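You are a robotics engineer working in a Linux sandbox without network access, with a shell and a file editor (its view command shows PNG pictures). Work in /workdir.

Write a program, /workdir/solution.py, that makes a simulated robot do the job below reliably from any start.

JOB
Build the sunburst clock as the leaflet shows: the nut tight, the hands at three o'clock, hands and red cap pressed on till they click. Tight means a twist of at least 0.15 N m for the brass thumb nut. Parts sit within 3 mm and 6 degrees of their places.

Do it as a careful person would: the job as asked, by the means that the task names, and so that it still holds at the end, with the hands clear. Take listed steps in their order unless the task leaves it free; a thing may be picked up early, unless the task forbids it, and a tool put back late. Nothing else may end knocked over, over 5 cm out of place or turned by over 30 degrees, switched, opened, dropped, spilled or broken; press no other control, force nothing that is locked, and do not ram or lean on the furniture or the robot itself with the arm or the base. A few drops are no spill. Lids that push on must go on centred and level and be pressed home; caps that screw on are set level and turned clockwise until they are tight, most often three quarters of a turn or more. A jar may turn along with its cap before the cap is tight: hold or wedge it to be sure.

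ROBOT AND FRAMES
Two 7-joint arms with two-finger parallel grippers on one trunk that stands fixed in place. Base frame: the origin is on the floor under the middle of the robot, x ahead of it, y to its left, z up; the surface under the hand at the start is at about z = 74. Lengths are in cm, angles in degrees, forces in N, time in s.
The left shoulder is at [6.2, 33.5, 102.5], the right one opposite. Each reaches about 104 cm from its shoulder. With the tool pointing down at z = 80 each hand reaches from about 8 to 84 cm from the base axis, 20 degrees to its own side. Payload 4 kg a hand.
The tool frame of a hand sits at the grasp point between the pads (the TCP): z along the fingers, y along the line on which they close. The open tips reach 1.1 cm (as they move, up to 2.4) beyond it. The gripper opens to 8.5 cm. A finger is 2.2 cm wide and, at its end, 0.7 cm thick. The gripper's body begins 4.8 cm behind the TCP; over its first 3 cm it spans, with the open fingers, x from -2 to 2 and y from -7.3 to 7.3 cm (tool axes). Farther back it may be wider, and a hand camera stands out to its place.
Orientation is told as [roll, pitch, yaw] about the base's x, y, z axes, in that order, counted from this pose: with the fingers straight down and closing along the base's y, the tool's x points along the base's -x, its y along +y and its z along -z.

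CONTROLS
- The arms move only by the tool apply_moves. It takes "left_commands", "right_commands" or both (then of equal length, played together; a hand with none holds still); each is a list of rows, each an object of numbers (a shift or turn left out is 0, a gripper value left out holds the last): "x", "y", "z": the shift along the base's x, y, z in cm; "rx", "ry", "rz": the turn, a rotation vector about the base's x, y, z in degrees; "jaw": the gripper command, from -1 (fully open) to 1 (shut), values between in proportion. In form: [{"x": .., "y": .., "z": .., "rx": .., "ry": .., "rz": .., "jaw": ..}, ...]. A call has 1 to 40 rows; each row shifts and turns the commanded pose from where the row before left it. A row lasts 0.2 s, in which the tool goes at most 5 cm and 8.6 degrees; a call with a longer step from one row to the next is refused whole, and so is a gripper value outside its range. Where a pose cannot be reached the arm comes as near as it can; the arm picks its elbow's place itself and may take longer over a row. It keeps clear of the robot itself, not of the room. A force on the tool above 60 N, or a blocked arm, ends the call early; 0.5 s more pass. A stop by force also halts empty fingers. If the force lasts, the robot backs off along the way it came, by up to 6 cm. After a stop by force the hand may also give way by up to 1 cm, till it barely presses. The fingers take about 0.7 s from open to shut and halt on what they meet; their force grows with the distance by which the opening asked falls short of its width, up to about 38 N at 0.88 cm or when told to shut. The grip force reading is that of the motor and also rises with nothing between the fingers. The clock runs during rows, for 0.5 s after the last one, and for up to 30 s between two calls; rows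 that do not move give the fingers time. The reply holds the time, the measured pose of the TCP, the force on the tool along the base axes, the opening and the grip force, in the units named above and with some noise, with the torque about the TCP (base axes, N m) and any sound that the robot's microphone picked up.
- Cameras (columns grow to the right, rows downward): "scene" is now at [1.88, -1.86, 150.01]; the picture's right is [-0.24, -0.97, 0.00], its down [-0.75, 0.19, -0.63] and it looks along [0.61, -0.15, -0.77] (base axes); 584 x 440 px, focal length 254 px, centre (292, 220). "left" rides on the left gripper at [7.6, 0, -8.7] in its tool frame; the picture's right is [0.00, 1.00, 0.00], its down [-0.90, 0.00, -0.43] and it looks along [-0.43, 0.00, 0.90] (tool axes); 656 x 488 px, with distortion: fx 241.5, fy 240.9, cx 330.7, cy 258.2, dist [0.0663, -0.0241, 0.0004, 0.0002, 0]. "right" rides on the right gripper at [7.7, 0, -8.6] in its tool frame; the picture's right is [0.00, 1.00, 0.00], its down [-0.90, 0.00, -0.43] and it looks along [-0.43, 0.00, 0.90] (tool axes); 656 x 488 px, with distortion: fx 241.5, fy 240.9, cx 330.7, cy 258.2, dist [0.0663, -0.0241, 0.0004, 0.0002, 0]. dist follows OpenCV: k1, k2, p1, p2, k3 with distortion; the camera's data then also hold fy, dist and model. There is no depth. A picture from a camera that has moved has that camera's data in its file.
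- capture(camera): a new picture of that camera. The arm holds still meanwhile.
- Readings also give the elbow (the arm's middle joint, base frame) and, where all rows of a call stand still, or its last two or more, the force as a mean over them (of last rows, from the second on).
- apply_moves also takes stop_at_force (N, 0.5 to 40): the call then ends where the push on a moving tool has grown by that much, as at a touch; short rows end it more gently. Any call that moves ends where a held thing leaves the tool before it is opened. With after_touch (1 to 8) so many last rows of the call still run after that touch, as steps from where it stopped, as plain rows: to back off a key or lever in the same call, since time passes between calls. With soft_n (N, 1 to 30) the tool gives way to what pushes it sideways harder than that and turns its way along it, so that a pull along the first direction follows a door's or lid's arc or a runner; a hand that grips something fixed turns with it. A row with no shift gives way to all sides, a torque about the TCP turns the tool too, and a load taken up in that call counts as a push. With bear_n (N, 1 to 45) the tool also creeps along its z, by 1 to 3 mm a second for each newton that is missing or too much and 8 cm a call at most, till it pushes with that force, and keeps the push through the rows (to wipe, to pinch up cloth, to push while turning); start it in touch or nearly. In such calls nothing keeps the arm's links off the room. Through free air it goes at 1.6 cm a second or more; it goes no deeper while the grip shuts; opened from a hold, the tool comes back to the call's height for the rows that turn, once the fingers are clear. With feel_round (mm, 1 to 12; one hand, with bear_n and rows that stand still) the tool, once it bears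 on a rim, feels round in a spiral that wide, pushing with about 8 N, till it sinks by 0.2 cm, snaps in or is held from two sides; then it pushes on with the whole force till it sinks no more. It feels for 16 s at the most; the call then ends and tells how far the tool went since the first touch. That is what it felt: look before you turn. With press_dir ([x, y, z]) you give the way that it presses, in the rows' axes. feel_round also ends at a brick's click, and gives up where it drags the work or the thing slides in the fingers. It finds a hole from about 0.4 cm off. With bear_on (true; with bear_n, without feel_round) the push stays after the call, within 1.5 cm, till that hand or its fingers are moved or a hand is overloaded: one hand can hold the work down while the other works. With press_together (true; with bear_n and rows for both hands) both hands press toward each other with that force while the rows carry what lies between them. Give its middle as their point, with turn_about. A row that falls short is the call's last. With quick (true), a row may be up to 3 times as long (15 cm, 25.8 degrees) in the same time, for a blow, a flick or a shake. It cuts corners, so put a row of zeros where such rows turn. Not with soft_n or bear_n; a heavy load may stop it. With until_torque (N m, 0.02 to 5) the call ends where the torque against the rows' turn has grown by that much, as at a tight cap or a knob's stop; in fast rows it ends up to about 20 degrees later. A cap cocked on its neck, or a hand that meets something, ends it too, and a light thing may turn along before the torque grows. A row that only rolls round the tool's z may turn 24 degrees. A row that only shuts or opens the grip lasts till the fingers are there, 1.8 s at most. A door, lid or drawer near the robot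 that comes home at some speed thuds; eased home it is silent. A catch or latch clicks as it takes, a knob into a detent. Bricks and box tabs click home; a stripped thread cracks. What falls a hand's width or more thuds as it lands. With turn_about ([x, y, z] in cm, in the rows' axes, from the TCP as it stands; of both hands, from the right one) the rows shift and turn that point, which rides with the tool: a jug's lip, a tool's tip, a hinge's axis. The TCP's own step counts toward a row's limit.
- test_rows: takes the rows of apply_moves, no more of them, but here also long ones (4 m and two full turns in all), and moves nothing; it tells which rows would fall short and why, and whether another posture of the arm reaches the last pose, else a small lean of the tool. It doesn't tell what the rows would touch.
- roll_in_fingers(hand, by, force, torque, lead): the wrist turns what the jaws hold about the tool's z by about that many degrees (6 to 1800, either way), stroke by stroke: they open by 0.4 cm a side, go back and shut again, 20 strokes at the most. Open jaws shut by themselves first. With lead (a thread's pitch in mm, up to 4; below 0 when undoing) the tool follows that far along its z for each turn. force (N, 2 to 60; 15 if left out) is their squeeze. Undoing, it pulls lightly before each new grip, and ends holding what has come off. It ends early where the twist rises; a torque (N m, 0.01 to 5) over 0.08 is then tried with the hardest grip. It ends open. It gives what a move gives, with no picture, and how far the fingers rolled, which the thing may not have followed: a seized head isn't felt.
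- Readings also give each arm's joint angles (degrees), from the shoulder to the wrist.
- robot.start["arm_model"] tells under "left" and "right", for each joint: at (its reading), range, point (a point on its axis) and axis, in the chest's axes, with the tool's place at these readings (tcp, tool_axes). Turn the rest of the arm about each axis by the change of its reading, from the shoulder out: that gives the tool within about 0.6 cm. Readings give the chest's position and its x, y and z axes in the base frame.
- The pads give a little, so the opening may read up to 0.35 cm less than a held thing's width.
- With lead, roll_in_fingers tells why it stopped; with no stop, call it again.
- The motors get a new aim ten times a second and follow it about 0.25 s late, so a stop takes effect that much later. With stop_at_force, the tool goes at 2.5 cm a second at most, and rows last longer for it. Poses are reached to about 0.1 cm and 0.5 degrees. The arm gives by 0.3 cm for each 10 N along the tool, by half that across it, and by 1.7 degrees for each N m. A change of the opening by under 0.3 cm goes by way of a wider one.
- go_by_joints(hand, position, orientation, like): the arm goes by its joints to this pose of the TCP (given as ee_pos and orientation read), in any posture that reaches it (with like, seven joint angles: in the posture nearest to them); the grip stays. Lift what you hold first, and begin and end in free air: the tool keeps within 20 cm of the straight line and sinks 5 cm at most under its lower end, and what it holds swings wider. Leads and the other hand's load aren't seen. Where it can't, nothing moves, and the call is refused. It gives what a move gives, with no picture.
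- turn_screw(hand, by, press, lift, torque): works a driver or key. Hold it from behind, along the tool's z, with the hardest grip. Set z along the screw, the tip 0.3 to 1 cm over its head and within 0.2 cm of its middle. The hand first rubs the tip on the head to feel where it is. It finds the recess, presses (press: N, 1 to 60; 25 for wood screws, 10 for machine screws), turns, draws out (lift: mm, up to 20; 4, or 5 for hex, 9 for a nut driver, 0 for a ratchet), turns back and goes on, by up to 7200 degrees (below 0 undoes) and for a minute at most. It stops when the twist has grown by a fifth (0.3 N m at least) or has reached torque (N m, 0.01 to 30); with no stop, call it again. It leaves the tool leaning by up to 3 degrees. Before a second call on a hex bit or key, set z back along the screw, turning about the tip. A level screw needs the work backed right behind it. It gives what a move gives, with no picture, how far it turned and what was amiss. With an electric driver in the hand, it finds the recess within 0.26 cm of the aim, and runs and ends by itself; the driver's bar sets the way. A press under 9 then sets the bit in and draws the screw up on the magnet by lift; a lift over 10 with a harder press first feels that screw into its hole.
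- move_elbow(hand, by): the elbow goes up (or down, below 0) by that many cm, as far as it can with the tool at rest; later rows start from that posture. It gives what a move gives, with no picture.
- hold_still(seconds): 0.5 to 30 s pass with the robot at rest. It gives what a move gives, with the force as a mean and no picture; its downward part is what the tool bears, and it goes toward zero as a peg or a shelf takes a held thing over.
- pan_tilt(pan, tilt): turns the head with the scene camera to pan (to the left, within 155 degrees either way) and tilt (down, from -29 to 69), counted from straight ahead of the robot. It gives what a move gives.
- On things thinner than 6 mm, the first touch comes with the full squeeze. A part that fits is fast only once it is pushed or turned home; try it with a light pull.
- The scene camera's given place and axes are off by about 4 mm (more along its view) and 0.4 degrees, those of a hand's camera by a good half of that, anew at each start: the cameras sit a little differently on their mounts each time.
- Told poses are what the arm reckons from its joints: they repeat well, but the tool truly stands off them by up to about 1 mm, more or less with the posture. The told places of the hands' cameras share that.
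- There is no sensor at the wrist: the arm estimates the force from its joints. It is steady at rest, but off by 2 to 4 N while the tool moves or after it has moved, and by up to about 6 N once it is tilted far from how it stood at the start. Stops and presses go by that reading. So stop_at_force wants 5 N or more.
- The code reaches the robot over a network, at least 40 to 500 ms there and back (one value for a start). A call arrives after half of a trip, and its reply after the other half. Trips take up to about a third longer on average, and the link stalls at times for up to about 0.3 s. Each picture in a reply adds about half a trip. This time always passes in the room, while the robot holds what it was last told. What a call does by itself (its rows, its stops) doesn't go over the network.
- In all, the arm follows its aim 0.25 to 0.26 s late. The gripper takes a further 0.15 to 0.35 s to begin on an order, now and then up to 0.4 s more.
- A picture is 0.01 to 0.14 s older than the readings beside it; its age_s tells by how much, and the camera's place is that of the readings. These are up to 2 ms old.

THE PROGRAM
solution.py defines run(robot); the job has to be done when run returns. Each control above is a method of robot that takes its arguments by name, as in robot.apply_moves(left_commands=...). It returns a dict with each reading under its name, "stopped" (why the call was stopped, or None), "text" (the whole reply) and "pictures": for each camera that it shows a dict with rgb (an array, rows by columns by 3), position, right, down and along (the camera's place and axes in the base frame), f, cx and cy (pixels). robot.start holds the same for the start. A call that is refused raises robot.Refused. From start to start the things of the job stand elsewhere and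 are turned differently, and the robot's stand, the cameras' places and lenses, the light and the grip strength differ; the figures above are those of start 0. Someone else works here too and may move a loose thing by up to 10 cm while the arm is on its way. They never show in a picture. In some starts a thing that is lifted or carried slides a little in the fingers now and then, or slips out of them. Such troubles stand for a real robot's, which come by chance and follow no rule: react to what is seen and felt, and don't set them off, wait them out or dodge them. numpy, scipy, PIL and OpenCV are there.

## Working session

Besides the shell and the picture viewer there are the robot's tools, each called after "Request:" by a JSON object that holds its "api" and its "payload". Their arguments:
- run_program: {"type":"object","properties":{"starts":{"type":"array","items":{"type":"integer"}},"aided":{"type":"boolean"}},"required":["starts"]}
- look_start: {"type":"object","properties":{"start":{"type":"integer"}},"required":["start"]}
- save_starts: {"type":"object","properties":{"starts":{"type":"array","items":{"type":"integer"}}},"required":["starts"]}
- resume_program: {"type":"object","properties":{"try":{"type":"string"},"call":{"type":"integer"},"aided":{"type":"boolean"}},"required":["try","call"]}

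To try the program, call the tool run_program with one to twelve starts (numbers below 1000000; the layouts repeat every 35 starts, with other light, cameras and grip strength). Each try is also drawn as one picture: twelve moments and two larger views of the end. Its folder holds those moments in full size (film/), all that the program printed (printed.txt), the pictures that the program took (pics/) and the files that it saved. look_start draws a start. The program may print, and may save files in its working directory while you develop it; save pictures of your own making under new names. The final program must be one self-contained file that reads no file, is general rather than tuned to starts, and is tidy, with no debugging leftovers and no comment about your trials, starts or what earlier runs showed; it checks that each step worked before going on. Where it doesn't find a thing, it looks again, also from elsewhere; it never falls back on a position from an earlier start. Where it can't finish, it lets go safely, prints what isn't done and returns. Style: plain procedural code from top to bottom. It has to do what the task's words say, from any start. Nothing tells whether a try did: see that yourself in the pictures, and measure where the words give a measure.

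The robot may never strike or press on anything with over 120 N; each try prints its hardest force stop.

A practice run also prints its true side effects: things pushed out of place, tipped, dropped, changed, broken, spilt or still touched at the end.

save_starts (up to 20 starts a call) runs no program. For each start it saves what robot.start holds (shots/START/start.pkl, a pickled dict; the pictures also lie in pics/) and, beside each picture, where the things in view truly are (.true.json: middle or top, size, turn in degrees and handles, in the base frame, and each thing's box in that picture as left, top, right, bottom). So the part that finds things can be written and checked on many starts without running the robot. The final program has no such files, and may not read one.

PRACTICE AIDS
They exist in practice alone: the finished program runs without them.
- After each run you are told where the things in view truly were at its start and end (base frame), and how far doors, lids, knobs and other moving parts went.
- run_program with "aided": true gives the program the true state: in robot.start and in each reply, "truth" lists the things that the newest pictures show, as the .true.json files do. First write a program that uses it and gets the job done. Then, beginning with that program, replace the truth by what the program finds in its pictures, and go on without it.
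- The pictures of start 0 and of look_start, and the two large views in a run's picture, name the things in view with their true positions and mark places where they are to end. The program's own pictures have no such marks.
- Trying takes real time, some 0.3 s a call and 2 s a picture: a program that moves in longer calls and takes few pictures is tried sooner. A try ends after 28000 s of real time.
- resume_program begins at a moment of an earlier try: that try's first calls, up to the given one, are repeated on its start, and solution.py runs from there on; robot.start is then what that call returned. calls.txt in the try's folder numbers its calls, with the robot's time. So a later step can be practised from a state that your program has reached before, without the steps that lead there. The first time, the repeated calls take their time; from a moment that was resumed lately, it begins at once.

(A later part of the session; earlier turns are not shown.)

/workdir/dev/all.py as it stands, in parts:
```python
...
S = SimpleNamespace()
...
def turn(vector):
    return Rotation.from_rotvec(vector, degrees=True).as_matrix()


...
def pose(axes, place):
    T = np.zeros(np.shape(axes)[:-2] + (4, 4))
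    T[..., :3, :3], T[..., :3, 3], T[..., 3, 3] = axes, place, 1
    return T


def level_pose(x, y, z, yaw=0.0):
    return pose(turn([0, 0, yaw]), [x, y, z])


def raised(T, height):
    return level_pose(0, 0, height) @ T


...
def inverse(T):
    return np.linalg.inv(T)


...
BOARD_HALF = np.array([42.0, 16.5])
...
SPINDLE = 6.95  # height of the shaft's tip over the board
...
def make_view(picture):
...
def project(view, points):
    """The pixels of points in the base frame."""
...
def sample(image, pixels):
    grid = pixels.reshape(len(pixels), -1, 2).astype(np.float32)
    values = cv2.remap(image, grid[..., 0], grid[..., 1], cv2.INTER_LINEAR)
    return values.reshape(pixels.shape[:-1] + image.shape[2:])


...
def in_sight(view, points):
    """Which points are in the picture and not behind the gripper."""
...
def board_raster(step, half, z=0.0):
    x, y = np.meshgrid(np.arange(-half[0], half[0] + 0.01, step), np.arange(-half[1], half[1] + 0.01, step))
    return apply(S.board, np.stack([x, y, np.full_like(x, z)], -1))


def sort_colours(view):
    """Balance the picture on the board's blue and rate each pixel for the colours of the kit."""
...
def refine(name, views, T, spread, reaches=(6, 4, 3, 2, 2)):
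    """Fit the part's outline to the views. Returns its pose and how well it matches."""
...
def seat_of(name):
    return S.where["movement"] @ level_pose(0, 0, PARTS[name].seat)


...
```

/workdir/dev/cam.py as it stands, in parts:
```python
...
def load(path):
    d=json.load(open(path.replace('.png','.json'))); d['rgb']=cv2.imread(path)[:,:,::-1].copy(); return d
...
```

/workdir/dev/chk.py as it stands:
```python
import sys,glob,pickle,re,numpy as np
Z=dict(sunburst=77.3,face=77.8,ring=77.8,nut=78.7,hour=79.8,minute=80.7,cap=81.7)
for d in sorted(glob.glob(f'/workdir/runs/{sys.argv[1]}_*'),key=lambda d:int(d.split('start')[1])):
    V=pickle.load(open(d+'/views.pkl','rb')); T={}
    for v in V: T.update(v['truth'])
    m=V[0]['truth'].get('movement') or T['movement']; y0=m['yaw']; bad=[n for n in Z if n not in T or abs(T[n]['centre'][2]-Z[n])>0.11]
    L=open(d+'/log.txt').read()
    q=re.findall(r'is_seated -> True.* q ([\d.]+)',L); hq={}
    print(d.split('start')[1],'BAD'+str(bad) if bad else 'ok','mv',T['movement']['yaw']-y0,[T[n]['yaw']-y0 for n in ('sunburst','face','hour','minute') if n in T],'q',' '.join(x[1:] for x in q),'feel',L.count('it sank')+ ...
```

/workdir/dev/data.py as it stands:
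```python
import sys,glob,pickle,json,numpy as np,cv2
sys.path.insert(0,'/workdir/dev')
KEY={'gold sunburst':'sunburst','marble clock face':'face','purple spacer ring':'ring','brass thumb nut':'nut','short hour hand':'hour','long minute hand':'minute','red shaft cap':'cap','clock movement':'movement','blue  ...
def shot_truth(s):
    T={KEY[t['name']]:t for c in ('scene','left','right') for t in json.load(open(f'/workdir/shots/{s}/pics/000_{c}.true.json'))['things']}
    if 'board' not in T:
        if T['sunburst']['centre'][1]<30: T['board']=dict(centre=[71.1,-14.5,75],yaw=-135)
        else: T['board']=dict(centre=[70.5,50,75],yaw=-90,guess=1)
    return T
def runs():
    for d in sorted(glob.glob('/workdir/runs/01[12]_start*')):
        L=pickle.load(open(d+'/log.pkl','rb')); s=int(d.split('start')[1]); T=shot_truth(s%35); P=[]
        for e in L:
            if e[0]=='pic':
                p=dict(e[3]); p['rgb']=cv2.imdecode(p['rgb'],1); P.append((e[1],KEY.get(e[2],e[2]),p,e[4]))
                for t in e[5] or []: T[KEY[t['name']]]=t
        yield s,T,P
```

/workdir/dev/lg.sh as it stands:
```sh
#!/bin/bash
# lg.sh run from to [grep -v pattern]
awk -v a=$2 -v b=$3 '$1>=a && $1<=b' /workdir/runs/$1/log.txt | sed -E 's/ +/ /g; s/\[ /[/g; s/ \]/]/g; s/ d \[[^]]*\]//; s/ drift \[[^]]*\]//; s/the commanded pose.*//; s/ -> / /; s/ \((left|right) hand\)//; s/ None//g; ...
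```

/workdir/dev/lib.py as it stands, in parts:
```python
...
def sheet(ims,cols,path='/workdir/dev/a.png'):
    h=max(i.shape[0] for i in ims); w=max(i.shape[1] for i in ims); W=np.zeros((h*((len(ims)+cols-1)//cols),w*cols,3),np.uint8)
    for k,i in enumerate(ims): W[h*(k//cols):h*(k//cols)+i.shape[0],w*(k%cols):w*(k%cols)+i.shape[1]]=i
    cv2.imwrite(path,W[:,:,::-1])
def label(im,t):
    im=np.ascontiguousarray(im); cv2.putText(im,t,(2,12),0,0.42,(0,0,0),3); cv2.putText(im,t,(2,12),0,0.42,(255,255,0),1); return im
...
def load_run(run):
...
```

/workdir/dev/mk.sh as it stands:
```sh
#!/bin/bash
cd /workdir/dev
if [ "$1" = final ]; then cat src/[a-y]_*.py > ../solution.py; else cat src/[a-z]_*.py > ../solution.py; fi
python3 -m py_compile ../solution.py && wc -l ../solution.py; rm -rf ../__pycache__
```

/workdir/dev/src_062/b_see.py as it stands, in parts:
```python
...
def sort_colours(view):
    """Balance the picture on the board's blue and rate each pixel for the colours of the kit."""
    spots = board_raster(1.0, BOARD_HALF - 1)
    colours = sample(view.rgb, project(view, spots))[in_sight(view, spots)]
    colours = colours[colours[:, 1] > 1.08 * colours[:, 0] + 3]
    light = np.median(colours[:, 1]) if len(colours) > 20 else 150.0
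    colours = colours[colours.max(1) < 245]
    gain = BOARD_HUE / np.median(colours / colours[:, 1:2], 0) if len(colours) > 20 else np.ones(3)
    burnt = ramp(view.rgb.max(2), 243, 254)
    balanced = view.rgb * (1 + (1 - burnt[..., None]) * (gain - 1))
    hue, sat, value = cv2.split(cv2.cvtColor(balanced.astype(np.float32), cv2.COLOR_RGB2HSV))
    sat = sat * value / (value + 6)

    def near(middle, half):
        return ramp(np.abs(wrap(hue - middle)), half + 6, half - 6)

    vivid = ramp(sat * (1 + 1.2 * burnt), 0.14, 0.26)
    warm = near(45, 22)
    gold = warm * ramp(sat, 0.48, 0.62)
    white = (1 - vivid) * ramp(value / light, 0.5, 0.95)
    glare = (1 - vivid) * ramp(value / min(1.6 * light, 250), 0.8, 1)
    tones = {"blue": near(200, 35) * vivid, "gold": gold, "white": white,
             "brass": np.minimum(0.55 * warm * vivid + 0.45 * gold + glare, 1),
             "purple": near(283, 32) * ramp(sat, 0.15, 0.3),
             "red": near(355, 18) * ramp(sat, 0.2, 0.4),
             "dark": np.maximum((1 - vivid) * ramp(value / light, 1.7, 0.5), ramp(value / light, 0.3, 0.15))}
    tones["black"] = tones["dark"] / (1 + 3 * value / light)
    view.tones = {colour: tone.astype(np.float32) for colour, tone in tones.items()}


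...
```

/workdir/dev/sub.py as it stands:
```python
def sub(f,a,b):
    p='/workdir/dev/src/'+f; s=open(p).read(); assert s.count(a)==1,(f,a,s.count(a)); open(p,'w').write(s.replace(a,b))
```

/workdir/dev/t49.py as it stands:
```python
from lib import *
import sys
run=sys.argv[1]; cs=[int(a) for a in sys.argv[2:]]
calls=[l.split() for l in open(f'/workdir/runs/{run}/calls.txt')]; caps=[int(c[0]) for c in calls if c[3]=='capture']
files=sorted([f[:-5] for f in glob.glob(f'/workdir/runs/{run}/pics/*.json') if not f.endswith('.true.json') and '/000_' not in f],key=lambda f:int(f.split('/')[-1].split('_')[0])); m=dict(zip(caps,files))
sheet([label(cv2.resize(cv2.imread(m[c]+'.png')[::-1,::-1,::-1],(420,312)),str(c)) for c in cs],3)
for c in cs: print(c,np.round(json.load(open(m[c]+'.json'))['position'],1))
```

View /workdir/dev/a.png

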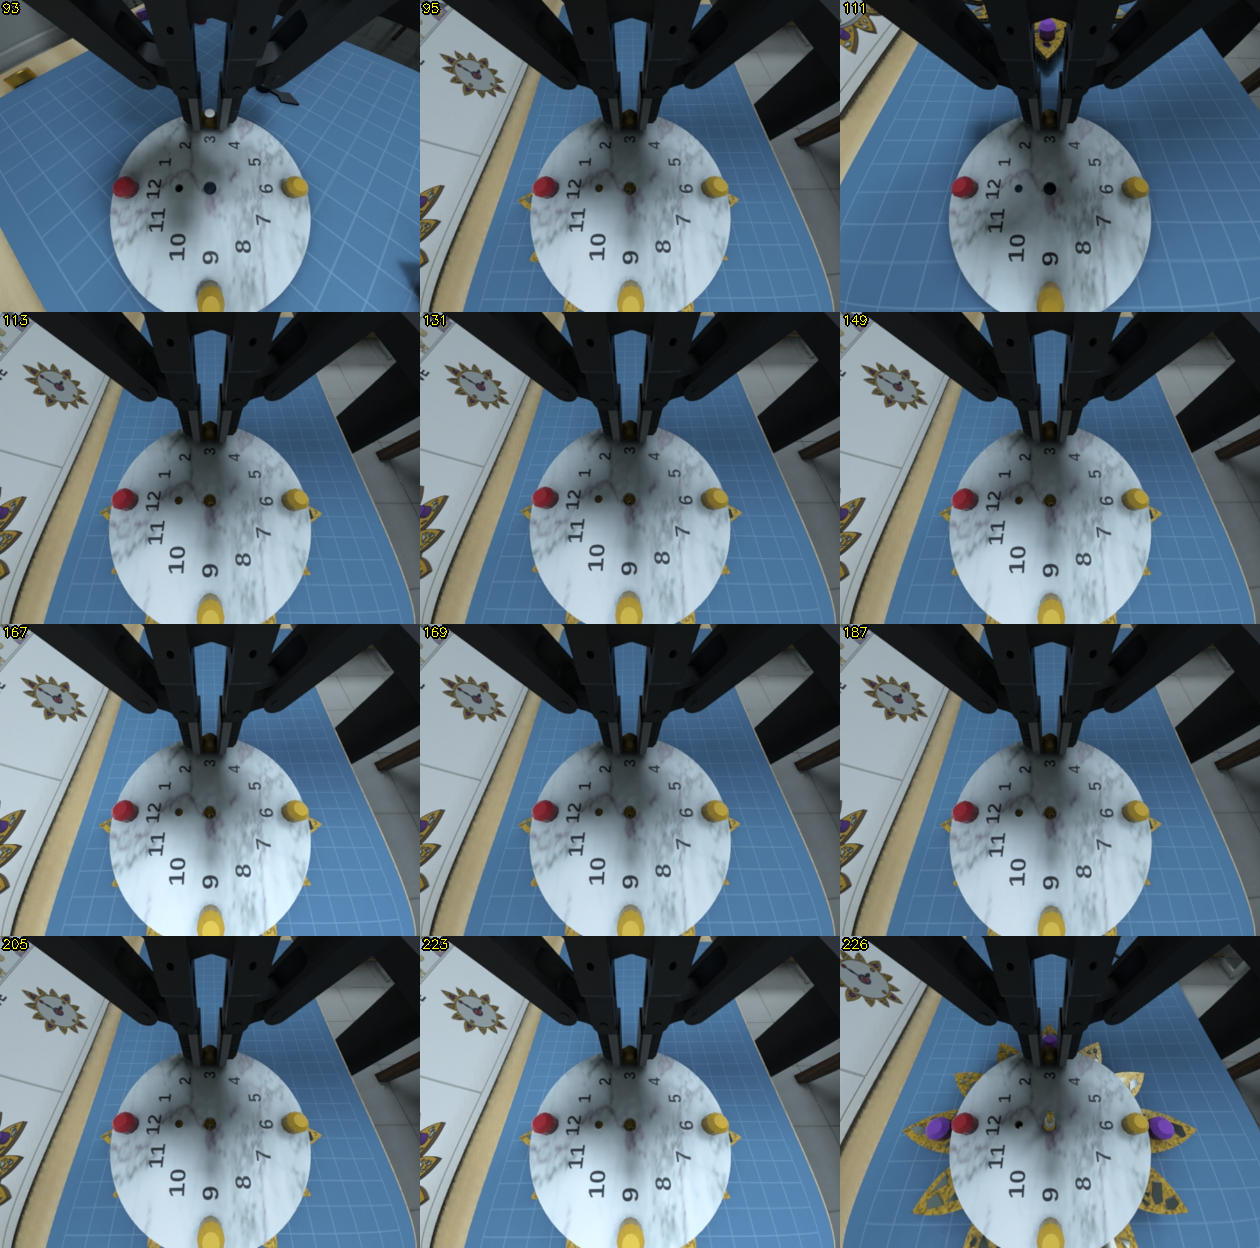

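```bash
cd /workdir/dev && cat > t50.py <<'E'
from lib import *
run='064_start72056'
calls=[l.split() for l in open(f'/workdir/runs/{run}/calls.txt')]; caps=[int(c[0]) for c in calls if c[3]=='capture']
files=sorted([f[:-5] for f in glob.glob(f'/workdir/runs/{run}/pics/*.json') if not f.endswith('.true.json') and '/000_' not in f],key=lambda f:int(f.split('/')[-1].split('_')[0])); m=dict(zip(caps,files))
V=load_run('055_start70024'); v=[v for v in V if v['call']==258][0]
mount=pose(turn([-0.34,-0.11,-0.04]),[-0.1,-0.26,0.43]); lens=inverse(v['tool'])@v['camera']@inverse(mount)
S.board=level_pose(60.5,40,74.8,-90); S.where={'movement':level_pose(62.5,40,74.8,-90)}; S.done=['sunburst']
ims=[]
for c in (7,87,93,95,113,149,167,169,223,226):
    d=json.load(open(m[c]+'.json')); d['rgb']=cv2.imread(m[c]+'.png')[:,:,::-1]; w=make_view(d); w.tool=w.camera@inverse(lens); w.width=1.27 if c>90 else 8.5
    spots = board_raster(1.0, BOARD_HALF - 1)
    col = sample(w.rgb, project(w, spots))[in_sight(w, spots)]; n=len(col)
    col = col[col[:, 1] > 1.08 * col[:, 0] + 3]
    sort_colours(w)
    s=''
    if c>93:
        T=raised(seat_of('face'),(SPINDLE+0.5-2.1) if c<226 else 1.2); T,q=refine('face',[w],T,(0.5,0.5,0.5,5,5,5)); s='q %.2f %s'%(q,T[:3,3].round(2))
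    print(c,n,len(col),'median',np.median(col/col[:,1:2],0).round(2),'light',np.median(col[:,1]).round(),'r/b pct',np.percentile(col[:,0]/col[:,2],[10,25,50,75,90]).round(2),s)
    if c in(93,95,226): ims.append(label(cv2.resize((np.dstack([w.tones['white'],w.tones['white'],np.maximum(w.tones['blue'],w.tones['white'])])*255).astype(np.uint8)[::-1,::-1],(328,244)),str(c)))
sheet(ims,3)
E
python3 t50.py
```

```text
7 1136 958 median [0.63 1.   1.35] light 99.0 r/b pct [0.46 0.46 0.47 0.48 0.52] 
87 1054 930 median [0.64 1.   1.35] light 102.0 r/b pct [0.46 0.47 0.47 0.49 0.83] 
93 439 419 median [0.64 1.   1.34] light 114.0 r/b pct [0.46 0.47 0.48 0.83 0.84] 
95 675 605 median [0.86 1.   1.08] light 117.0 r/b pct [0.47 0.47 0.82 0.83 0.84] q 0.11 [62.24 40.42 82.38]
113 670 605 median [0.87 1.   1.08] light 117.0 r/b pct [0.47 0.47 0.82 0.83 0.84] q 0.09 [62.54 40.05 82.29]
149 673 607 median [0.87 1.   1.08] light 118.0 r/b pct [0.47 0.47 0.82 0.83 0.84] q 0.09 [62.55 40.06 82.35]
167 680 618 median [0.87 1.   1.08] light 133.0 r/b pct [0.47 0.48 0.82 0.83 0.84] q 0.24 [62.41 40.2  82.88]
169 678 613 median [0.87 1.   1.08] light 121.0 r/b pct [0.47 0.48 0.82 0.83 0.84] q 0.08 [62.45 40.16 82.32]
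223 676 615 median [0.87 1.   1.08] light 133.0 r/b pct [0.47 0.48 0.82 0.83 0.84] q 0.12 [62.54 40.23 82.33]
226 536 456 median [0.67 1.   1.31] light 116.0 r/b pct [0.47 0.47 0.51 0.83 0.84] q 0.64 [62.32 40.25 78.76]
```

View /workdir/dev/a.png

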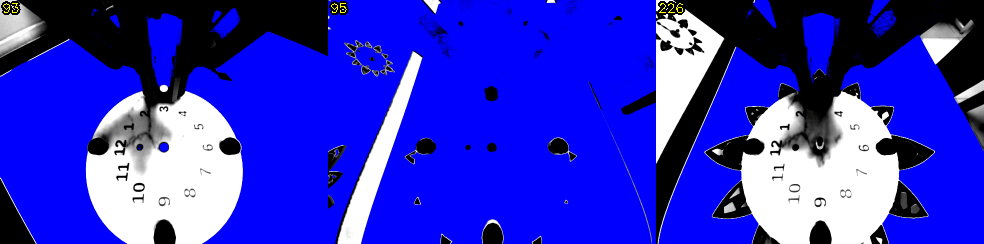

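```bash
cd /workdir/dev && cat > t51.py <<'E'
import os; os.environ['OMP_NUM_THREADS']='1'
from lib import *
from multiprocessing import Pool
V=load_run('055_start70024'); v=[v for v in V if v['call']==258][0]
mount=pose(turn([-0.34,-0.11,-0.04]),[-0.1,-0.26,0.43]); lens=inverse(v['tool'])@v['camera']@inverse(mount)
boards={}
for d in sorted(glob.glob('/workdir/runs/0*_start*')):
    if os.path.exists(d+'/views.pkl'):
        try:
            W=pickle.load(open(d+'/views.pkl','rb')); boards[int(d.split('start')[1])%35]=W[-1]['board']
        except Exception: pass
def job(d):
    cv2.setNumThreads(1); S.board=boards[int(d.split('start')[1])%35]; out=[]
    for f in sorted(glob.glob(d+'/pics/*.png')):
        if 'scene' in f or '/000_' in f: continue
        p=json.load(open(f[:-4]+'.json')); p['rgb']=cv2.imread(f)[:,:,::-1]; w=make_view(p); w.tool=w.camera@inverse(lens); w.width=3
        spots = board_raster(1.0, BOARD_HALF - 1)
        col = sample(w.rgb, project(w, spots))[in_sight(w, spots)]
        col = col[col[:, 1] > 1.08 * col[:, 0] + 3]
        out.append((f,col.astype(np.float16)))
    return out
if __name__=='__main__':
    ds=[d for d in sorted(glob.glob('/workdir/runs/0*_start7*')) if d.split('/')[-1][:3] in('051','053','054','061','062','063','064')]
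    print(len(ds),len(boards),os.cpu_count())
    with Pool(min(8,os.cpu_count())) as P: R=P.map(job,ds)
    pickle.dump(R,open('/tmp/cols.pkl','wb'))
E
time python3 t51.py
cat > t52.py <<'E'
import glob,itertools,collections
L=collections.defaultdict(list)
for d in sorted(glob.glob('/workdir/runs/0*_start7*')):
    if d.split('/')[-1][:3] not in('051','053','054','061','062','063','064'): continue
    k=[l.split()[3] for l in open(d+'/calls.txt')]; r=k.index('roll_in_fingers')
    L[int(d.split('start')[1])%35].append((d.split('start')[1],k[:r].count('capture'),k[r:].count('capture')))
for a in sorted(L): print(a,*['%s:%d+%d'%x for x in L[a]])
E
python3 t52.py
```

```text
82 35 2
0 70000:41+29 71015:38+33 72030:42+29
1 70001:47+34 71016:47+34 72031:45+34
2 70002:71+34 71017:57+30 72032:57+29
3 70003:42+29 71018:43+35 72033:47+29
4 70004:48+29 71019:48+33 72034:67+29
5 70005:41+29 71020:35+29 72035:38+29
6 70006:50+29 71021:45+36 72036:49+29
7 70007:46+29 71022:45+29 72037:42+29
8 70008:49+31 71023:54+30 72038:44+32
9 70009:43+29 71024:52+29 72039:43+29
10 70010:41+33 71025:52+36 72040:50+29
11 70011:49+29 71026:54+31 72041:50+29
12 70012:59+29 72042:65+29
13 70013:38+34 72043:38+35
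14 70014:37+29 72044:47+29
15 70015:46+31 72045:48+29
16 70016:42+29 72046:42+29
17 70017:44+30 72047:43+32
18 70018:53+30 72048:61+33
19 70019:46+31 72049:46+29
20 70020:42+30 72050:43+30
21 70021:55+29 72051:55+29
22 70022:50+32 72052:53+29
23 70023:54+34 72053:54+39
24 70024:45+79 72054:45+29
25 70025:46+32 72055:46+29
26 70026:61+29 72056:93+29
27 70027:40+29 72057:38+29
28 70028:52+31 72058:53+30
29 70029:49+29 72059:47+29
30 70030:46+29 72060:46+29
31 70031:49+30 72061:42+29
32 70032:49+31 72062:47+29
33 70033:45+33 72063:42+30
34 70034:36+30 72064:37+33
real	1m0.239s
user	1m34.859s
sys	0m6.476s
```

```bash
cd /workdir/dev && cat > t53.py <<'E'
import pickle,numpy as np
R=pickle.load(open('/tmp/cols.pkl','rb'))
def est(col,pct,band):
    col=col.astype(float)
    if pct and len(col)>20:
        r=col[:,0]/(col[:,2]+1); col=col[r<=band*np.percentile(r,pct)]
    light=np.median(col[:,1]) if len(col)>20 else 150.
    col=col[col.max(1)<245] if len(col) else col
    return (np.median(col/col[:,1:2],0) if len(col)>20 else np.array([np.nan]*3)),light
for pct,band in ((0,0),(10,1.25),(10,1.35),(15,1.3),(20,1.3)):
    dev=[];dl=[];names=[];chg=[]
    for run in R:
        for side in('left','right'):
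            rows=[(f,c) for f,c in run if f.endswith(side+'.png')]
            if len(rows)<8: continue
            E=[est(c,pct,band) for f,c in rows]; O=[est(c,0,0) for f,c in rows]
            h=np.array([e[0][0]/e[0][2] for e in E]); ho=np.array([e[0][0]/e[0][2] for e in O])
            dev+=list(h/np.nanmedian(h)-1); chg+=list(h/ho-1); dl+=[e[1]/o[1]-1 for e,o in zip(E,O)]; names+=[f[14:] for f,c in rows]
    dev=np.array(dev); chg=np.array(chg); dl=np.array(dl)
    print(pct,band,'n',len(dev),'nan',np.isnan(dev).sum(),'dev>',[(t,int((np.abs(dev)>t).sum())) for t in(.05,.1,.2,.4)],'chg>',[(t,int((np.abs(chg)>t).sum())) for t in(.01,.03,.1)],'light>',[(t,int((np.abs(dl)>t).sum())) for t in (.05,.15,.3)])
    bad={}
    for i in np.where(np.abs(dev)>0.12)[0]: bad.setdefault(names[i].split('/')[0],[]).append(round(dev[i],2))
    print('   ',{k[-5:]:(len(v),float(max(v,key=abs))) for k,v in bad.items()})
E
python3 t53.py
```

```text
0 0 n 6243 nan 14 dev> [(0.05, 13), (0.1, 9), (0.2, 9), (0.4, 8)] chg> [(0.01, 0), (0.03, 0), (0.1, 0)] light> [(0.05, 0), (0.15, 0), (0.3, 0)]
    {'72056': (9, 0.68)}
10 1.25 n 6243 nan 14 dev> [(0.05, 2), (0.1, 0), (0.2, 0), (0.4, 0)] chg> [(0.01, 37), (0.03, 10), (0.1, 9)] light> [(0.05, 10), (0.15, 0), (0.3, 0)]
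    {}
10 1.35 n 6243 nan 14 dev> [(0.05, 2), (0.1, 0), (0.2, 0), (0.4, 0)] chg> [(0.01, 37), (0.03, 10), (0.1, 9)] light> [(0.05, 10), (0.15, 0), (0.3, 0)]
    {}
15 1.3 n 6243 nan 14 dev> [(0.05, 2), (0.1, 0), (0.2, 0), (0.4, 0)] chg> [(0.01, 37), (0.03, 10), (0.1, 9)] light> [(0.05, 10), (0.15, 0), (0.3, 0)]
    {}
20 1.3 n 6243 nan 14 dev> [(0.05, 2), (0.1, 0), (0.2, 0), (0.4, 0)] chg> [(0.01, 37), (0.03, 10), (0.1, 9)] light> [(0.05, 10), (0.15, 0), (0.3, 0)]
    {}
```

```bash
cd /workdir/dev && python3 - <<'E'
from sub import sub
sub('b_see.py','''    colours = colours[colours[:, 1] > 1.08 * colours[:, 0] + 3]
    light =''','''    colours = colours[colours[:, 1] > 1.08 * colours[:, 0] + 3]
    if len(colours) > 20:  # keep the bluest, as in cold light the white face looks blue too
        redness = colours[:, 0] / (colours[:, 2] + 1)
        colours = colours[redness <= 1.3 * np.percentile(redness, 15)]
    light =''')
E
diff -r src src_062; python3 t50.py | cut -c1-8,75-; ./mk.sh
```

```text
diff -r src/b_see.py src_062/b_see.py
60,62d59
<     if len(colours) > 20:  # keep the bluest, as in cold light the white face looks blue too
<         redness = colours[:, 0] / (colours[:, 2] + 1)
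<         colours = colours[redness <= 1.3 * np.percentile(redness, 15)]
7 1136 9 0.52] 
87 1054 49 0.83] 
93 439 43 0.84] 
95 675 63 0.84] q 0.69 [62.2  40.28 82.87]
113 670 83 0.84] q 0.68 [62.41 40.21 82.91]
149 673 83 0.84] q 0.68 [62.43 40.17 82.91]
167 680 83 0.84] q 0.64 [62.42 40.2  82.89]
169 678 83 0.84] q 0.68 [62.3  40.26 82.9 ]
223 676 83 0.84] q 0.62 [62.41 40.2  82.93]
226 536 83 0.84] q 0.67 [62.32 40.25 78.76]
1467 ../solution.py
```

Request:
{"api": "run_program", "payload": {"starts": [72056,70002,72034,72044,72048,71023,71024,71025,72040,72042,72053,71021], "aided": true}}

```text
start 72056: the program ran to its end; ended at 865 s after 364 calls; force stops 0; side effects: none; picture: runs/065_start72056/film.png
truly, at the start (base frame, cm): gold sunburst middle [62.7, 61.0, 75.7], turned 59.0 degrees; marble clock face middle [68.8, 23.4, 75.7], turned -139.0 degrees; purple spacer ring middle [54.6, -2.8, 74.9], turned 113.0 degrees; brass thumb nut middle [70.4, -3.0, 74.9], turned -50.0 degrees; short hour hand middle [55.7, 16.9, 75.2], turned 90.0 degrees; long minute hand middle [51.0, 13.2, 75.2], turned 37.0 degrees; red shaft cap middle [51.5, 3.5, 75.4], turned 43.0 degrees; clock movement middle [62.5, 40.0, 78.3], turned -90.0 degrees; blue project board middle [60.5, 40.0, 75.0], turned -90.0 degrees
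truly, at the end (base frame, cm): gold sunburst middle [62.5, 40.0, 77.3], turned -92.0 degrees; marble clock face middle [62.5, 40.0, 77.8], turned -92.0 degrees; purple spacer ring middle [62.5, 40.0, 77.8], turned 107.0 degrees; brass thumb nut middle [62.5, 40.0, 78.7], turned -72.0 degrees; short hour hand middle [62.5, 38.6, 79.8], turned -91.0 degrees; long minute hand middle [64.8, 40.0, 80.7], turned -91.0 degrees; red shaft cap middle [62.5, 40.0, 81.7], turned 41.0 degrees; blue project board middle [60.5, 40.0, 75.0], turned -90.0 degrees; clock leaflet middle [89.8, 34.3, 87.3], turned -91.0 degrees
done ['sunburst', 'face', 'ring', 'nut', 'hour', 'minute', 'cap'] t 866 cpu 61 calls 364
273 690 MOVED hour [55.7, 16.9, 75.2] call 270 -> [58.7, 22.6, 75.2] 0
273 690 TROUBLE the hour hand is no longer where it was

start 70002: the program ran to its end; ended at 966 s after 417 calls; force stops 0; side effects: none; picture: runs/065_start70002/film.png
truly, at the start (base frame, cm): gold sunburst middle [95.0, 10.4, 75.7], turned 4.0 degrees; marble clock face middle [68.1, -27.9, 75.7], turned -139.0 degrees; purple spacer ring middle [62.6, -16.1, 75.2], turned 119.0 degrees; brass thumb nut middle [44.3, -46.1, 75.2], turned 112.0 degrees; short hour hand middle [53.9, -18.4, 75.2], turned -64.0 degrees; long minute hand middle [44.7, -19.4, 75.2], turned -26.0 degrees; red shaft cap middle [35.3, -28.9, 75.4], turned -57.0 degrees
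truly, at the end (base frame, cm): gold sunburst middle [72.5, -15.9, 77.3], turned -137.0 degrees; marble clock face middle [72.5, -15.9, 77.8], turned -137.0 degrees; purple spacer ring middle [72.5, -15.9, 77.8], turned 115.0 degrees; brass thumb nut middle [72.5, -16.0, 78.7], turned 92.0 degrees; short hour hand middle [71.4, -16.9, 79.8], turned -138.0 degrees; long minute hand middle [74.0, -17.6, 80.7], turned -137.0 degrees; red shaft cap middle [72.5, -16.0, 81.7], turned -61.0 degrees; clock movement middle [72.5, -16.0, 78.3], turned -135.0 degrees; blue project board middle [71.1, -14.5, 75.0], turned -135.0 degrees; clock leaflet middle [99.6, -29.8, 87.3], turned -128.0 degrees
done ['sunburst', 'face', 'ring', 'nut', 'hour', 'minute', 'cap'] t 966 cpu 64 calls 417

start 72034: the program ran to its end; ended at 844 s after 302 calls; force stops 0; side effects: none; picture: runs/065_start72034/film.png
truly, at the start (base frame, cm): gold sunburst middle [97.2, 10.2, 75.7], turned 84.0 degrees; marble clock face middle [59.6, -29.5, 75.7], turned -120.0 degrees; purple spacer ring middle [45.7, -46.1, 75.2], turned 178.0 degrees; brass thumb nut middle [43.1, -38.3, 75.2], turned 44.0 degrees; short hour hand middle [51.7, -11.6, 75.2], turned 177.0 degrees; long minute hand middle [45.9, -25.6, 75.2], turned -69.0 degrees; red shaft cap middle [37.5, -27.9, 75.4], turned -7.0 degrees; blue project board middle [71.1, -14.5, 75.0], turned -135.0 degrees; clock movement middle [72.5, -15.9, 78.3], turned -135.0 degrees
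truly, at the end (base frame, cm): gold sunburst middle [72.5, -16.0, 77.3], turned -136.0 degrees; marble clock face middle [72.5, -16.0, 77.8], turned -137.0 degrees; purple spacer ring middle [72.5, -16.0, 77.8], turned 177.0 degrees; brass thumb nut middle [72.5, -16.0, 78.7], turned 24.0 degrees; short hour hand middle [71.5, -17.0, 79.8], turned -136.0 degrees; long minute hand middle [74.0, -17.6, 80.7], turned -136.0 degrees; red shaft cap middle [72.5, -16.0, 81.7], turned -3.0 degrees; clock movement middle [72.5, -16.0, 78.3], turned -135.0 degrees; blue project board middle [71.1, -14.5, 75.0], turned -135.0 degrees; clock leaflet middle [97.8, -34.5, 87.3], turned -141.0 degrees
done ['sunburst', 'face', 'ring', 'nut', 'hour', 'minute', 'cap'] t 844 cpu 58 calls 302

start 72044: the program ran to its end; ended at 749 s after 272 calls; force stops 0; side effects: none; picture: runs/065_start72044/film.png
truly, at the start (base frame, cm): gold sunburst middle [63.2, 62.5, 75.7], turned -156.0 degrees; marble clock face middle [67.3, 21.3, 75.7], turned 46.0 degrees; purple spacer ring middle [49.9, -0.1, 75.2], turned -150.0 degrees; brass thumb nut middle [62.6, 6.5, 75.2], turned -40.0 degrees; short hour hand middle [46.6, 30.2, 75.2], turned 104.0 degrees; long minute hand middle [47.6, 17.4, 75.2], turned -29.0 degrees; red shaft cap middle [50.8, 9.0, 75.4], turned -95.0 degrees; clock movement middle [62.5, 40.0, 78.3], turned -90.0 degrees; blue project board middle [60.5, 40.0, 75.0], turned -90.0 degrees
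truly, at the end (base frame, cm): gold sunburst middle [62.5, 40.0, 77.3], turned -92.0 degrees; marble clock face middle [62.5, 40.0, 77.8], turned -92.0 degrees; purple spacer ring middle [62.5, 40.0, 77.8], turned -153.0 degrees; brass thumb nut middle [62.5, 40.0, 78.7], turned -63.0 degrees; short hour hand middle [62.5, 38.6, 79.8], turned -91.0 degrees; long minute hand middle [64.8, 40.0, 80.7], turned -91.0 degrees; red shaft cap middle [62.5, 40.0, 81.7], turned -96.0 degrees; blue project board middle [60.5, 40.0, 75.0], turned -90.0 degrees; clock leaflet middle [93.2, 45.8, 87.3], turned -98.0 degrees
done ['sunburst', 'face', 'ring', 'nut', 'hour', 'minute', 'cap'] t 749 cpu 47 calls 272
181 556 MOVED hour [46.6, 30.2, 75.2] call 178 -> [49.0, 25.0, 75.2] 0
181 556 TROUBLE the hour hand is no longer where it was

start 72048: the program ran to its end; ended at 888 s after 367 calls; force stops 0; side effects: none; picture: runs/065_start72048/film.png
truly, at the start (base frame, cm): gold sunburst middle [92.8, 4.4, 75.7], turned 20.0 degrees; marble clock face middle [60.8, -34.7, 75.7], turned -120.0 degrees; purple spacer ring middle [44.2, -47.6, 75.1], turned -24.0 degrees; brass thumb nut middle [52.9, -44.3, 75.2], turned 0.0 degrees; short hour hand middle [58.5, -15.6, 75.2], turned 115.0 degrees; long minute hand middle [44.5, -27.8, 75.2], turned 59.0 degrees; red shaft cap middle [37.4, -33.3, 75.4], turned -19.0 degrees
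truly, at the end (base frame, cm): gold sunburst middle [72.5, -15.9, 77.3], turned -139.0 degrees; marble clock face middle [72.5, -16.0, 77.8], turned -137.0 degrees; purple spacer ring middle [72.5, -16.0, 77.8], turned -37.0 degrees; brass thumb nut middle [72.5, -16.0, 78.7], turned -20.0 degrees; short hour hand middle [71.5, -16.9, 79.8], turned -137.0 degrees; long minute hand middle [74.0, -17.6, 80.7], turned -136.0 degrees; red shaft cap middle [72.5, -16.0, 81.7], turned -20.0 degrees; clock movement middle [72.5, -16.0, 78.3], turned -135.0 degrees; blue project board middle [71.1, -14.5, 75.0], turned -135.0 degrees; clock leaflet middle [91.6, -39.4, 87.3], turned -128.0 degrees
done ['sunburst', 'face', 'ring', 'nut', 'hour', 'minute', 'cap'] t 888 cpu 61 calls 367
100 235 TROUBLE the clock face is not in the fingers as it should be

start 71023: the program ran to its end; ended at 855 s after 313 calls; force stops 0; side effects: none; picture: runs/065_start71023/film.png
truly, at the start (base frame, cm): gold sunburst middle [94.3, 7.5, 75.7], turned 38.0 degrees; marble clock face middle [56.8, -47.5, 75.7], turned -83.0 degrees; purple spacer ring middle [45.5, -19.4, 75.2], turned 39.0 degrees; brass thumb nut middle [43.9, -37.1, 75.2], turned 117.0 degrees; short hour hand middle [54.4, -10.1, 75.2], turned 57.0 degrees; long minute hand middle [55.7, -23.6, 75.2], turned -67.0 degrees; red shaft cap middle [46.6, -27.0, 75.4], turned 96.0 degrees; clock movement middle [72.5, -15.9, 78.3], turned -135.0 degrees; blue project board middle [71.1, -14.5, 75.0], turned -135.0 degrees
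truly, at the end (base frame, cm): gold sunburst middle [72.5, -16.0, 77.3], turned -136.0 degrees; marble clock face middle [72.5, -16.0, 77.8], turned -136.0 degrees; purple spacer ring middle [72.4, -16.0, 77.8], turned 35.0 degrees; brass thumb nut middle [72.5, -16.0, 78.7], turned 93.0 degrees; short hour hand middle [71.5, -16.9, 79.8], turned -137.0 degrees; long minute hand middle [74.0, -17.6, 80.7], turned -136.0 degrees; red shaft cap middle [72.5, -16.0, 81.7], turned 92.0 degrees; clock movement middle [72.5, -16.0, 78.3], turned -135.0 degrees; blue project board middle [71.1, -14.5, 75.0], turned -135.0 degrees; clock leaflet middle [99.5, -31.7, 87.3], turned -144.0 degrees
done ['sunburst', 'face', 'ring', 'nut', 'hour', 'minute', 'cap'] t 855 cpu 61 calls 313
42 119 MOVED sunburst [94.3, 7.5, 75.7] call 38 -> [85.4, 6.9, 75.7] 0
42 119 TROUBLE the gold sunburst is no longer where it was

start 71024: the program ran to its end; ended at 765 s after 272 calls; force stops 0; side effects: none; picture: runs/065_start71024/film.png
truly, at the start (base frame, cm): gold sunburst middle [95.0, 10.2, 75.7], turned 130.0 degrees; marble clock face middle [60.6, -40.2, 75.7], turned 132.0 degrees; purple spacer ring middle [45.5, -30.6, 75.2], turned -90.0 degrees; brass thumb nut middle [52.0, -33.7, 75.2], turned -89.0 degrees; short hour hand middle [57.4, -21.1, 75.2], turned -95.0 degrees; long minute hand middle [47.3, -18.6, 75.2], turned -109.0 degrees; red shaft cap middle [41.8, -23.4, 75.4], turned 6.0 degrees; clock movement middle [72.5, -15.9, 78.3], turned -135.0 degrees; blue project board middle [71.1, -14.5, 75.0], turned -135.0 degrees
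truly, at the end (base frame, cm): gold sunburst middle [72.5, -16.0, 77.3], turned -137.0 degrees; marble clock face middle [72.5, -16.0, 77.8], turned -137.0 degrees; purple spacer ring middle [72.5, -16.0, 77.8], turned -93.0 degrees; brass thumb nut middle [72.5, -16.0, 78.7], turned -113.0 degrees; short hour hand middle [71.4, -16.9, 79.8], turned -137.0 degrees; long minute hand middle [74.0, -17.6, 80.7], turned -136.0 degrees; red shaft cap middle [72.5, -16.0, 81.7], turned 4.0 degrees; clock movement middle [72.5, -16.0, 78.3], turned -135.0 degrees; blue project board middle [71.1, -14.5, 75.0], turned -135.0 degrees; clock leaflet middle [94.0, -32.0, 87.3], turned -136.0 degrees
done ['sunburst', 'face', 'ring', 'nut', 'hour', 'minute', 'cap'] t 764 cpu 56 calls 272

start 71025: the program ran to its end; ended at 695 s after 257 calls; force stops 0; side effects: none; picture: runs/065_start71025/film.png
truly, at the start (base frame, cm): gold sunburst middle [90.0, 0.9, 75.7], turned -133.0 degrees; marble clock face middle [60.7, -38.9, 75.7], turned -52.0 degrees; purple spacer ring middle [58.5, -22.5, 75.2], turned -34.0 degrees; brass thumb nut middle [47.3, -41.5, 75.2], turned 158.0 degrees; short hour hand middle [43.8, -20.9, 75.2], turned -138.0 degrees; long minute hand middle [47.5, -27.1, 75.2], turned -135.0 degrees; red shaft cap middle [47.2, -33.1, 75.4], turned 5.0 degrees; blue project board middle [71.1, -14.5, 75.0], turned -135.0 degrees; clock movement middle [72.5, -15.9, 78.3], turned -135.0 degrees; clock leaflet middle [88.7, -42.1, 87.3], turned -130.0 degrees
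truly, at the end (base frame, cm): gold sunburst middle [72.5, -15.9, 77.3], turned -138.0 degrees; marble clock face middle [72.5, -15.9, 77.8], turned -138.0 degrees; purple spacer ring middle [72.5, -15.9, 77.8], turned -36.0 degrees; brass thumb nut middle [72.5, -15.9, 78.7], turned 124.0 degrees; short hour hand middle [71.5, -16.9, 79.8], turned -137.0 degrees; long minute hand middle [74.0, -17.6, 80.7], turned -137.0 degrees; red shaft cap middle [72.5, -15.9, 81.7], turned 3.0 degrees; clock movement middle [72.5, -15.9, 78.3], turned -136.0 degrees; blue project board middle [71.1, -14.5, 75.0], turned -135.0 degrees; clock leaflet middle [88.7, -42.1, 87.3], turned -130.0 degrees
done ['sunburst', 'face', 'ring', 'nut', 'hour', 'minute', 'cap'] t 695 cpu 45 calls 257

start 72040: the program ran to its end; ended at 801 s after 324 calls; force stops 0; side effects: none; picture: runs/065_start72040/film.png
truly, at the start (base frame, cm): gold sunburst middle [90.0, 0.9, 75.7], turned -133.0 degrees; marble clock face middle [60.7, -38.9, 75.7], turned -52.0 degrees; purple spacer ring middle [58.5, -22.5, 75.2], turned -34.0 degrees; brass thumb nut middle [47.3, -41.5, 75.2], turned 158.0 degrees; short hour hand middle [43.8, -20.9, 75.2], turned -138.0 degrees; long minute hand middle [47.5, -27.1, 75.2], turned -135.0 degrees; red shaft cap middle [47.2, -33.1, 75.4], turned 5.0 degrees
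truly, at the end (base frame, cm): gold sunburst middle [72.5, -15.9, 77.3], turned -137.0 degrees; marble clock face middle [72.5, -15.9, 77.8], turned -137.0 degrees; purple spacer ring middle [72.5, -15.9, 77.8], turned -39.0 degrees; brass thumb nut middle [72.5, -16.0, 78.7], turned 136.0 degrees; short hour hand middle [71.5, -16.9, 79.8], turned -137.0 degrees; long minute hand middle [74.0, -17.6, 80.7], turned -136.0 degrees; red shaft cap middle [72.5, -16.0, 81.7], turned 2.0 degrees; clock movement middle [72.5, -16.0, 78.3], turned -135.0 degrees; blue project board middle [71.1, -14.5, 75.0], turned -135.0 degrees; clock leaflet middle [88.7, -42.1, 87.3], turned -130.0 degrees
done ['sunburst', 'face', 'ring', 'nut', 'hour', 'minute', 'cap'] t 801 cpu 46 calls 324

start 72042: the program ran to its end; ended at 1073 s after 406 calls; force stops 0; side effects: none; picture: runs/065_start72042/film.png
truly, at the start (base frame, cm): gold sunburst middle [92.8, 6.1, 75.7], turned 24.0 degrees; marble clock face middle [66.7, -30.8, 75.7], turned -47.0 degrees; purple spacer ring middle [58.5, -13.2, 75.2], turned 68.0 degrees; brass thumb nut middle [54.0, -37.3, 75.2], turned -129.0 degrees; short hour hand middle [61.8, -19.3, 75.2], turned -86.0 degrees; long minute hand middle [48.1, -27.4, 75.2], turned 176.0 degrees; red shaft cap middle [43.6, -25.0, 75.4], turned 124.0 degrees; blue project board middle [71.1, -14.5, 75.0], turned -135.0 degrees; clock movement middle [72.5, -15.9, 78.3], turned -135.0 degrees
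truly, at the end (base frame, cm): gold sunburst middle [72.5, -15.9, 77.3], turned -137.0 degrees; marble clock face middle [72.5, -15.9, 77.8], turned -137.0 degrees; purple spacer ring middle [72.5, -15.9, 77.8], turned 71.0 degrees; brass thumb nut middle [72.5, -16.0, 78.7], turned -154.0 degrees; short hour hand middle [71.5, -16.9, 79.8], turned -137.0 degrees; long minute hand middle [74.0, -17.6, 80.7], turned -136.0 degrees; red shaft cap middle [72.5, -16.0, 81.7], turned 120.0 degrees; clock movement middle [72.5, -16.0, 78.3], turned -135.0 degrees; blue project board middle [71.1, -14.5, 75.0], turned -135.0 degrees; clock leaflet middle [98.0, -33.6, 87.3], turned -124.0 degrees
done ['sunburst', 'face', 'ring', 'nut', 'hour', 'minute', 'cap'] t 1072 cpu 68 calls 406
155 391 MOVED face [65.4, -34.3, 75.7] call 152 -> [67.9, -31.5, 75.7] 0
155 391 TROUBLE the clock face is no longer where it was

start 72053: the program ran to its end; ended at 1045 s after 409 calls; force stops 0; side effects: none; picture: runs/065_start72053/film.png
truly, at the start (base frame, cm): gold sunburst middle [84.9, 4.8, 75.7], turned 98.0 degrees; marble clock face middle [60.0, -29.9, 75.7], turned 125.0 degrees; purple spacer ring middle [52.5, -48.5, 75.2], turned 113.0 degrees; brass thumb nut middle [38.7, -40.8, 75.2], turned -69.0 degrees; short hour hand middle [53.8, -14.9, 75.2], turned -95.0 degrees; long minute hand middle [40.6, -26.9, 75.2], turned -159.0 degrees; red shaft cap middle [34.7, -27.8, 75.4], turned -79.0 degrees; blue project board middle [71.1, -14.5, 75.0], turned -135.0 degrees; clock movement middle [72.5, -15.9, 78.3], turned -135.0 degrees
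truly, at the end (base frame, cm): gold sunburst middle [72.5, -16.0, 77.3], turned -137.0 degrees; marble clock face middle [72.5, -16.0, 77.8], turned -137.0 degrees; purple spacer ring middle [72.5, -16.0, 77.8], turned 121.0 degrees; brass thumb nut middle [72.5, -16.0, 78.7], turned -87.0 degrees; short hour hand middle [71.4, -16.9, 79.8], turned -137.0 degrees; long minute hand middle [74.0, -17.6, 80.7], turned -136.0 degrees; red shaft cap middle [72.5, -16.0, 81.7], turned -90.0 degrees; clock movement middle [72.5, -16.0, 78.3], turned -135.0 degrees; blue project board middle [71.1, -14.5, 75.0], turned -135.0 degrees; clock leaflet middle [95.4, -34.5, 87.3], turned -144.0 degrees
done ['sunburst', 'face', 'ring', 'nut', 'hour', 'minute', 'cap'] t 1044 cpu 65 calls 409
65 169 MOVED sunburst [84.9, 4.8, 75.7] call 61 -> [86.7, -1.7, 75.7] 0
65 169 TROUBLE the gold sunburst is no longer where it was

start 71021: the program ran to its end; ended at 826 s after 356 calls; force stops 0; side effects: none; picture: runs/065_start71021/film.png
truly, at the start (base frame, cm): gold sunburst middle [82.7, 2.4, 75.7], turned 55.0 degrees; marble clock face middle [57.6, -34.2, 75.7], turned -152.0 degrees; purple spacer ring middle [58.6, -50.8, 75.1], turned 61.0 degrees; brass thumb nut middle [40.3, -40.5, 75.2], turned 85.0 degrees; short hour hand middle [55.6, -19.7, 75.2], turned -162.0 degrees; long minute hand middle [47.7, -20.6, 75.2], turned -40.0 degrees; red shaft cap middle [42.8, -26.5, 75.4], turned 78.0 degrees; blue project board middle [71.1, -14.5, 75.0], turned -135.0 degrees; clock movement middle [72.5, -15.9, 78.3], turned -135.0 degrees
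truly, at the end (base frame, cm): gold sunburst middle [72.5, -15.9, 77.3], turned -136.0 degrees; marble clock face middle [72.5, -15.9, 77.8], turned -136.0 degrees; purple spacer ring middle [72.5, -15.9, 77.8], turned 57.0 degrees; brass thumb nut middle [72.5, -16.0, 78.7], turned 64.0 degrees; short hour hand middle [71.5, -16.9, 79.8], turned -136.0 degrees; long minute hand middle [74.0, -17.6, 80.7], turned -136.0 degrees; red shaft cap middle [72.5, -16.0, 81.7], turned 77.0 degrees; clock movement middle [72.5, -16.0, 78.3], turned -135.0 degrees; blue project board middle [71.1, -14.5, 75.0], turned -135.0 degrees; clock leaflet middle [88.5, -39.9, 87.3], turned -135.0 degrees
done ['sunburst', 'face', 'ring', 'nut', 'hour', 'minute', 'cap'] t 826 cpu 57 calls 356
75 173 MOVED face [57.6, -34.2, 75.7] call 72 -> [48.9, -33.5, 75.7] 0
75 173 TROUBLE the clock face is no longer where it was
```

```bash
cd /workdir && cp dev/final_062.py solution.py; python3 dev/chk.py 065 | cut -c1-150; for d in runs/065_*; do echo "== $d"; grep -E "TROUBLE|REFUSED|-> False|MOVED" $d/log.txt | sed -E 's/ +/ /g' | cut -c1-130; done
```

```text
70002 ok mv 0.0 [-2.0, -2.0, -3.0, -2.0] q .79 .78 .76 .53 .62 .68 .90 .77 .75 .44 .49 feel 0 tw []
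71021 ok mv 0.0 [-1.0, -1.0, -1.0, -1.0] q .77 .74 .79 .63 .73 .76 .87 .78 .77 .34 .52 feel 0 tw []
71023 ok mv 0.0 [-1.0, -1.0, -2.0, -1.0] q .78 .83 .80 .53 .64 .69 .89 .77 .79 .43 .49 feel 0 tw []
71024 ok mv 0.0 [-2.0, -2.0, -2.0, -1.0] q .75 .66 .74 .59 .63 .68 .86 .75 .72 .36 .46 feel 0 tw []
71025 ok mv -1.0 [-3.0, -3.0, -2.0, -2.0] q .77 .83 .82 .56 .69 .75 .88 .77 .81 .38 .51 feel 0 tw []
72034 ok mv 0.0 [-1.0, -2.0, -1.0, -1.0] q .79 .75 .78 .57 .64 .69 .81 .77 .74 .38 .47 feel 0 tw []
72040 ok mv 0.0 [-2.0, -2.0, -2.0, -1.0] q .78 .81 .81 .61 .67 .74 .89 .78 .80 .36 .48 feel 0 tw []
72042 ok mv 0.0 [-2.0, -2.0, -2.0, -1.0] q .77 .81 .80 .60 .64 .73 .92 .76 .81 .40 .52 feel 1 tw []
72044 ok mv 0.0 [-2.0, -2.0, -1.0, -1.0] q .77 .80 .82 .54 .72 .67 .93 .77 .77 .39 .48 feel 0 tw []
72048 ok mv 0.0 [-4.0, -2.0, -2.0, -1.0] q .78 .82 .79 .57 .67 .68 .91 .76 .81 .37 .48 feel 0 tw []
72053 ok mv 0.0 [-2.0, -2.0, -2.0, -1.0] q .77 .73 .73 .60 .61 .66 .87 .75 .72 .36 .47 feel 0 tw []
72056 ok mv 0.0 [-2.0, -2.0, -1.0, -1.0] q .79 .82 .80 .51 .75 .71 .90 .78 .79 .48 .51 feel 0 tw []
== runs/065_start70002
109 239 TROUBLE the gold sunburst slipped out of the fingers
382 894 TROUBLE the red cap slipped out of the fingers
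== runs/065_start71021
 75 173 MOVED face [57.6, -34.2, 75.7] call 72 -> [48.9, -33.5, 75.7] 0
 75 173 TROUBLE the clock face is no longer where it was
== runs/065_start71023
 42 119 MOVED sunburst [94.3, 7.5, 75.7] call 38 -> [85.4, 6.9, 75.7] 0
 42 119 TROUBLE the gold sunburst is no longer where it was
== runs/065_start71024
== runs/065_start71025
== runs/065_start72034
== runs/065_start72040
== runs/065_start72042
115 295 TROUBLE the gold sunburst slipped out of the fingers
155 391 MOVED face [65.4, -34.3, 75.7] call 152 -> [67.9, -31.5, 75.7] 0
155 391 TROUBLE the clock face is no longer where it was
== runs/065_start72044
181 556 MOVED hour [46.6, 30.2, 75.2] call 178 -> [49.0, 25.0, 75.2] 0
181 556 TROUBLE the hour hand is no longer where it was
== runs/065_start72048
100 235 TROUBLE the clock face is not in the fingers as it should be
306 769 TROUBLE the minute hand slipped out of the fingers
== runs/065_start72053
 65 169 MOVED sunburst [84.9, 4.8, 75.7] call 61 -> [86.7, -1.7, 75.7] 0
 65 169 TROUBLE the gold sunburst is no longer where it was
374 967 TROUBLE the red cap slipped out of the fingers
== runs/065_start72056
273 690 MOVED hour [55.7, 16.9, 75.2] call 270 -> [58.7, 22.6, 75.2] 0
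273 690 TROUBLE the hour hand is no longer where it was
```

```bash
cd /workdir && dev/lg.sh 065_start72048 92 116; dev/mk.sh final && cp solution.py dev/final_066.py && cp -r dev/src dev/src_066; cd dev; python3 t49.py 065_start72048 98 100 109
```

```text
 94 222 take_hold w 1.29 q 0.80
 95 222 check_load [60.52 -34.45 75.7] y-120.9 t0.1 | true [60.8, -34.7, 75.7] -120.0 0 err [-0.28 0.25 0.] q 0.75 h [-0.01 0.03 2.55]
 97 228 check_load [72.45 -15.96 82.91] y-136.2 t0.3 | true [72.4, -16.0, 82.9] -135.0 0 err [0.05 0.04 0.01] q 0.75 h [-0.05 0.03 2.72]
 99 235 lower gap -0.03 z 78.07
100 235 TROUBLE the clock face is not in the fingers as it should be
100 235 recover
101 235 ~ apply row 8: force [68.74, -19.69, 80.24] F [-1.0, 0.3, 2.3] M [-0.22, 0.01, 0.06] w 1.29
101 239 lower gap 3.02 z 77.02
103 242 bring face True
109 251 measure [72.56 -15.87 77.75] y-136.4 t0.0 | true [72.5, -15.9, 77.8] -135.0 0 err [0.06 0.03 -0.05] q 0.77
109 251 plan right lean 0 roll 211 seat
114 262 take_hold w 1.29 q 0.72
115 262 check_load [72.58 -15.87 77.83] y-136.1 t0.0 | true [72.6, -15.9, 77.8] -135.0 0 err [-0.02 0.03 0.03] q 0.74 h [-0.04 0.03 2.52]
116 265 lower gap -0.01 z 78.09
1381 ../solution.pyTraceback (most recent call last):
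  File "/workdir/dev/t49.py", line 6, in <module>
    sheet([label(cv2.resize(cv2.imread(m[c]+'.png')[::-1,::-1,::-1],(420,312)),str(c)) for c in cs],3)
                                       ~^^^
KeyError: 98
```

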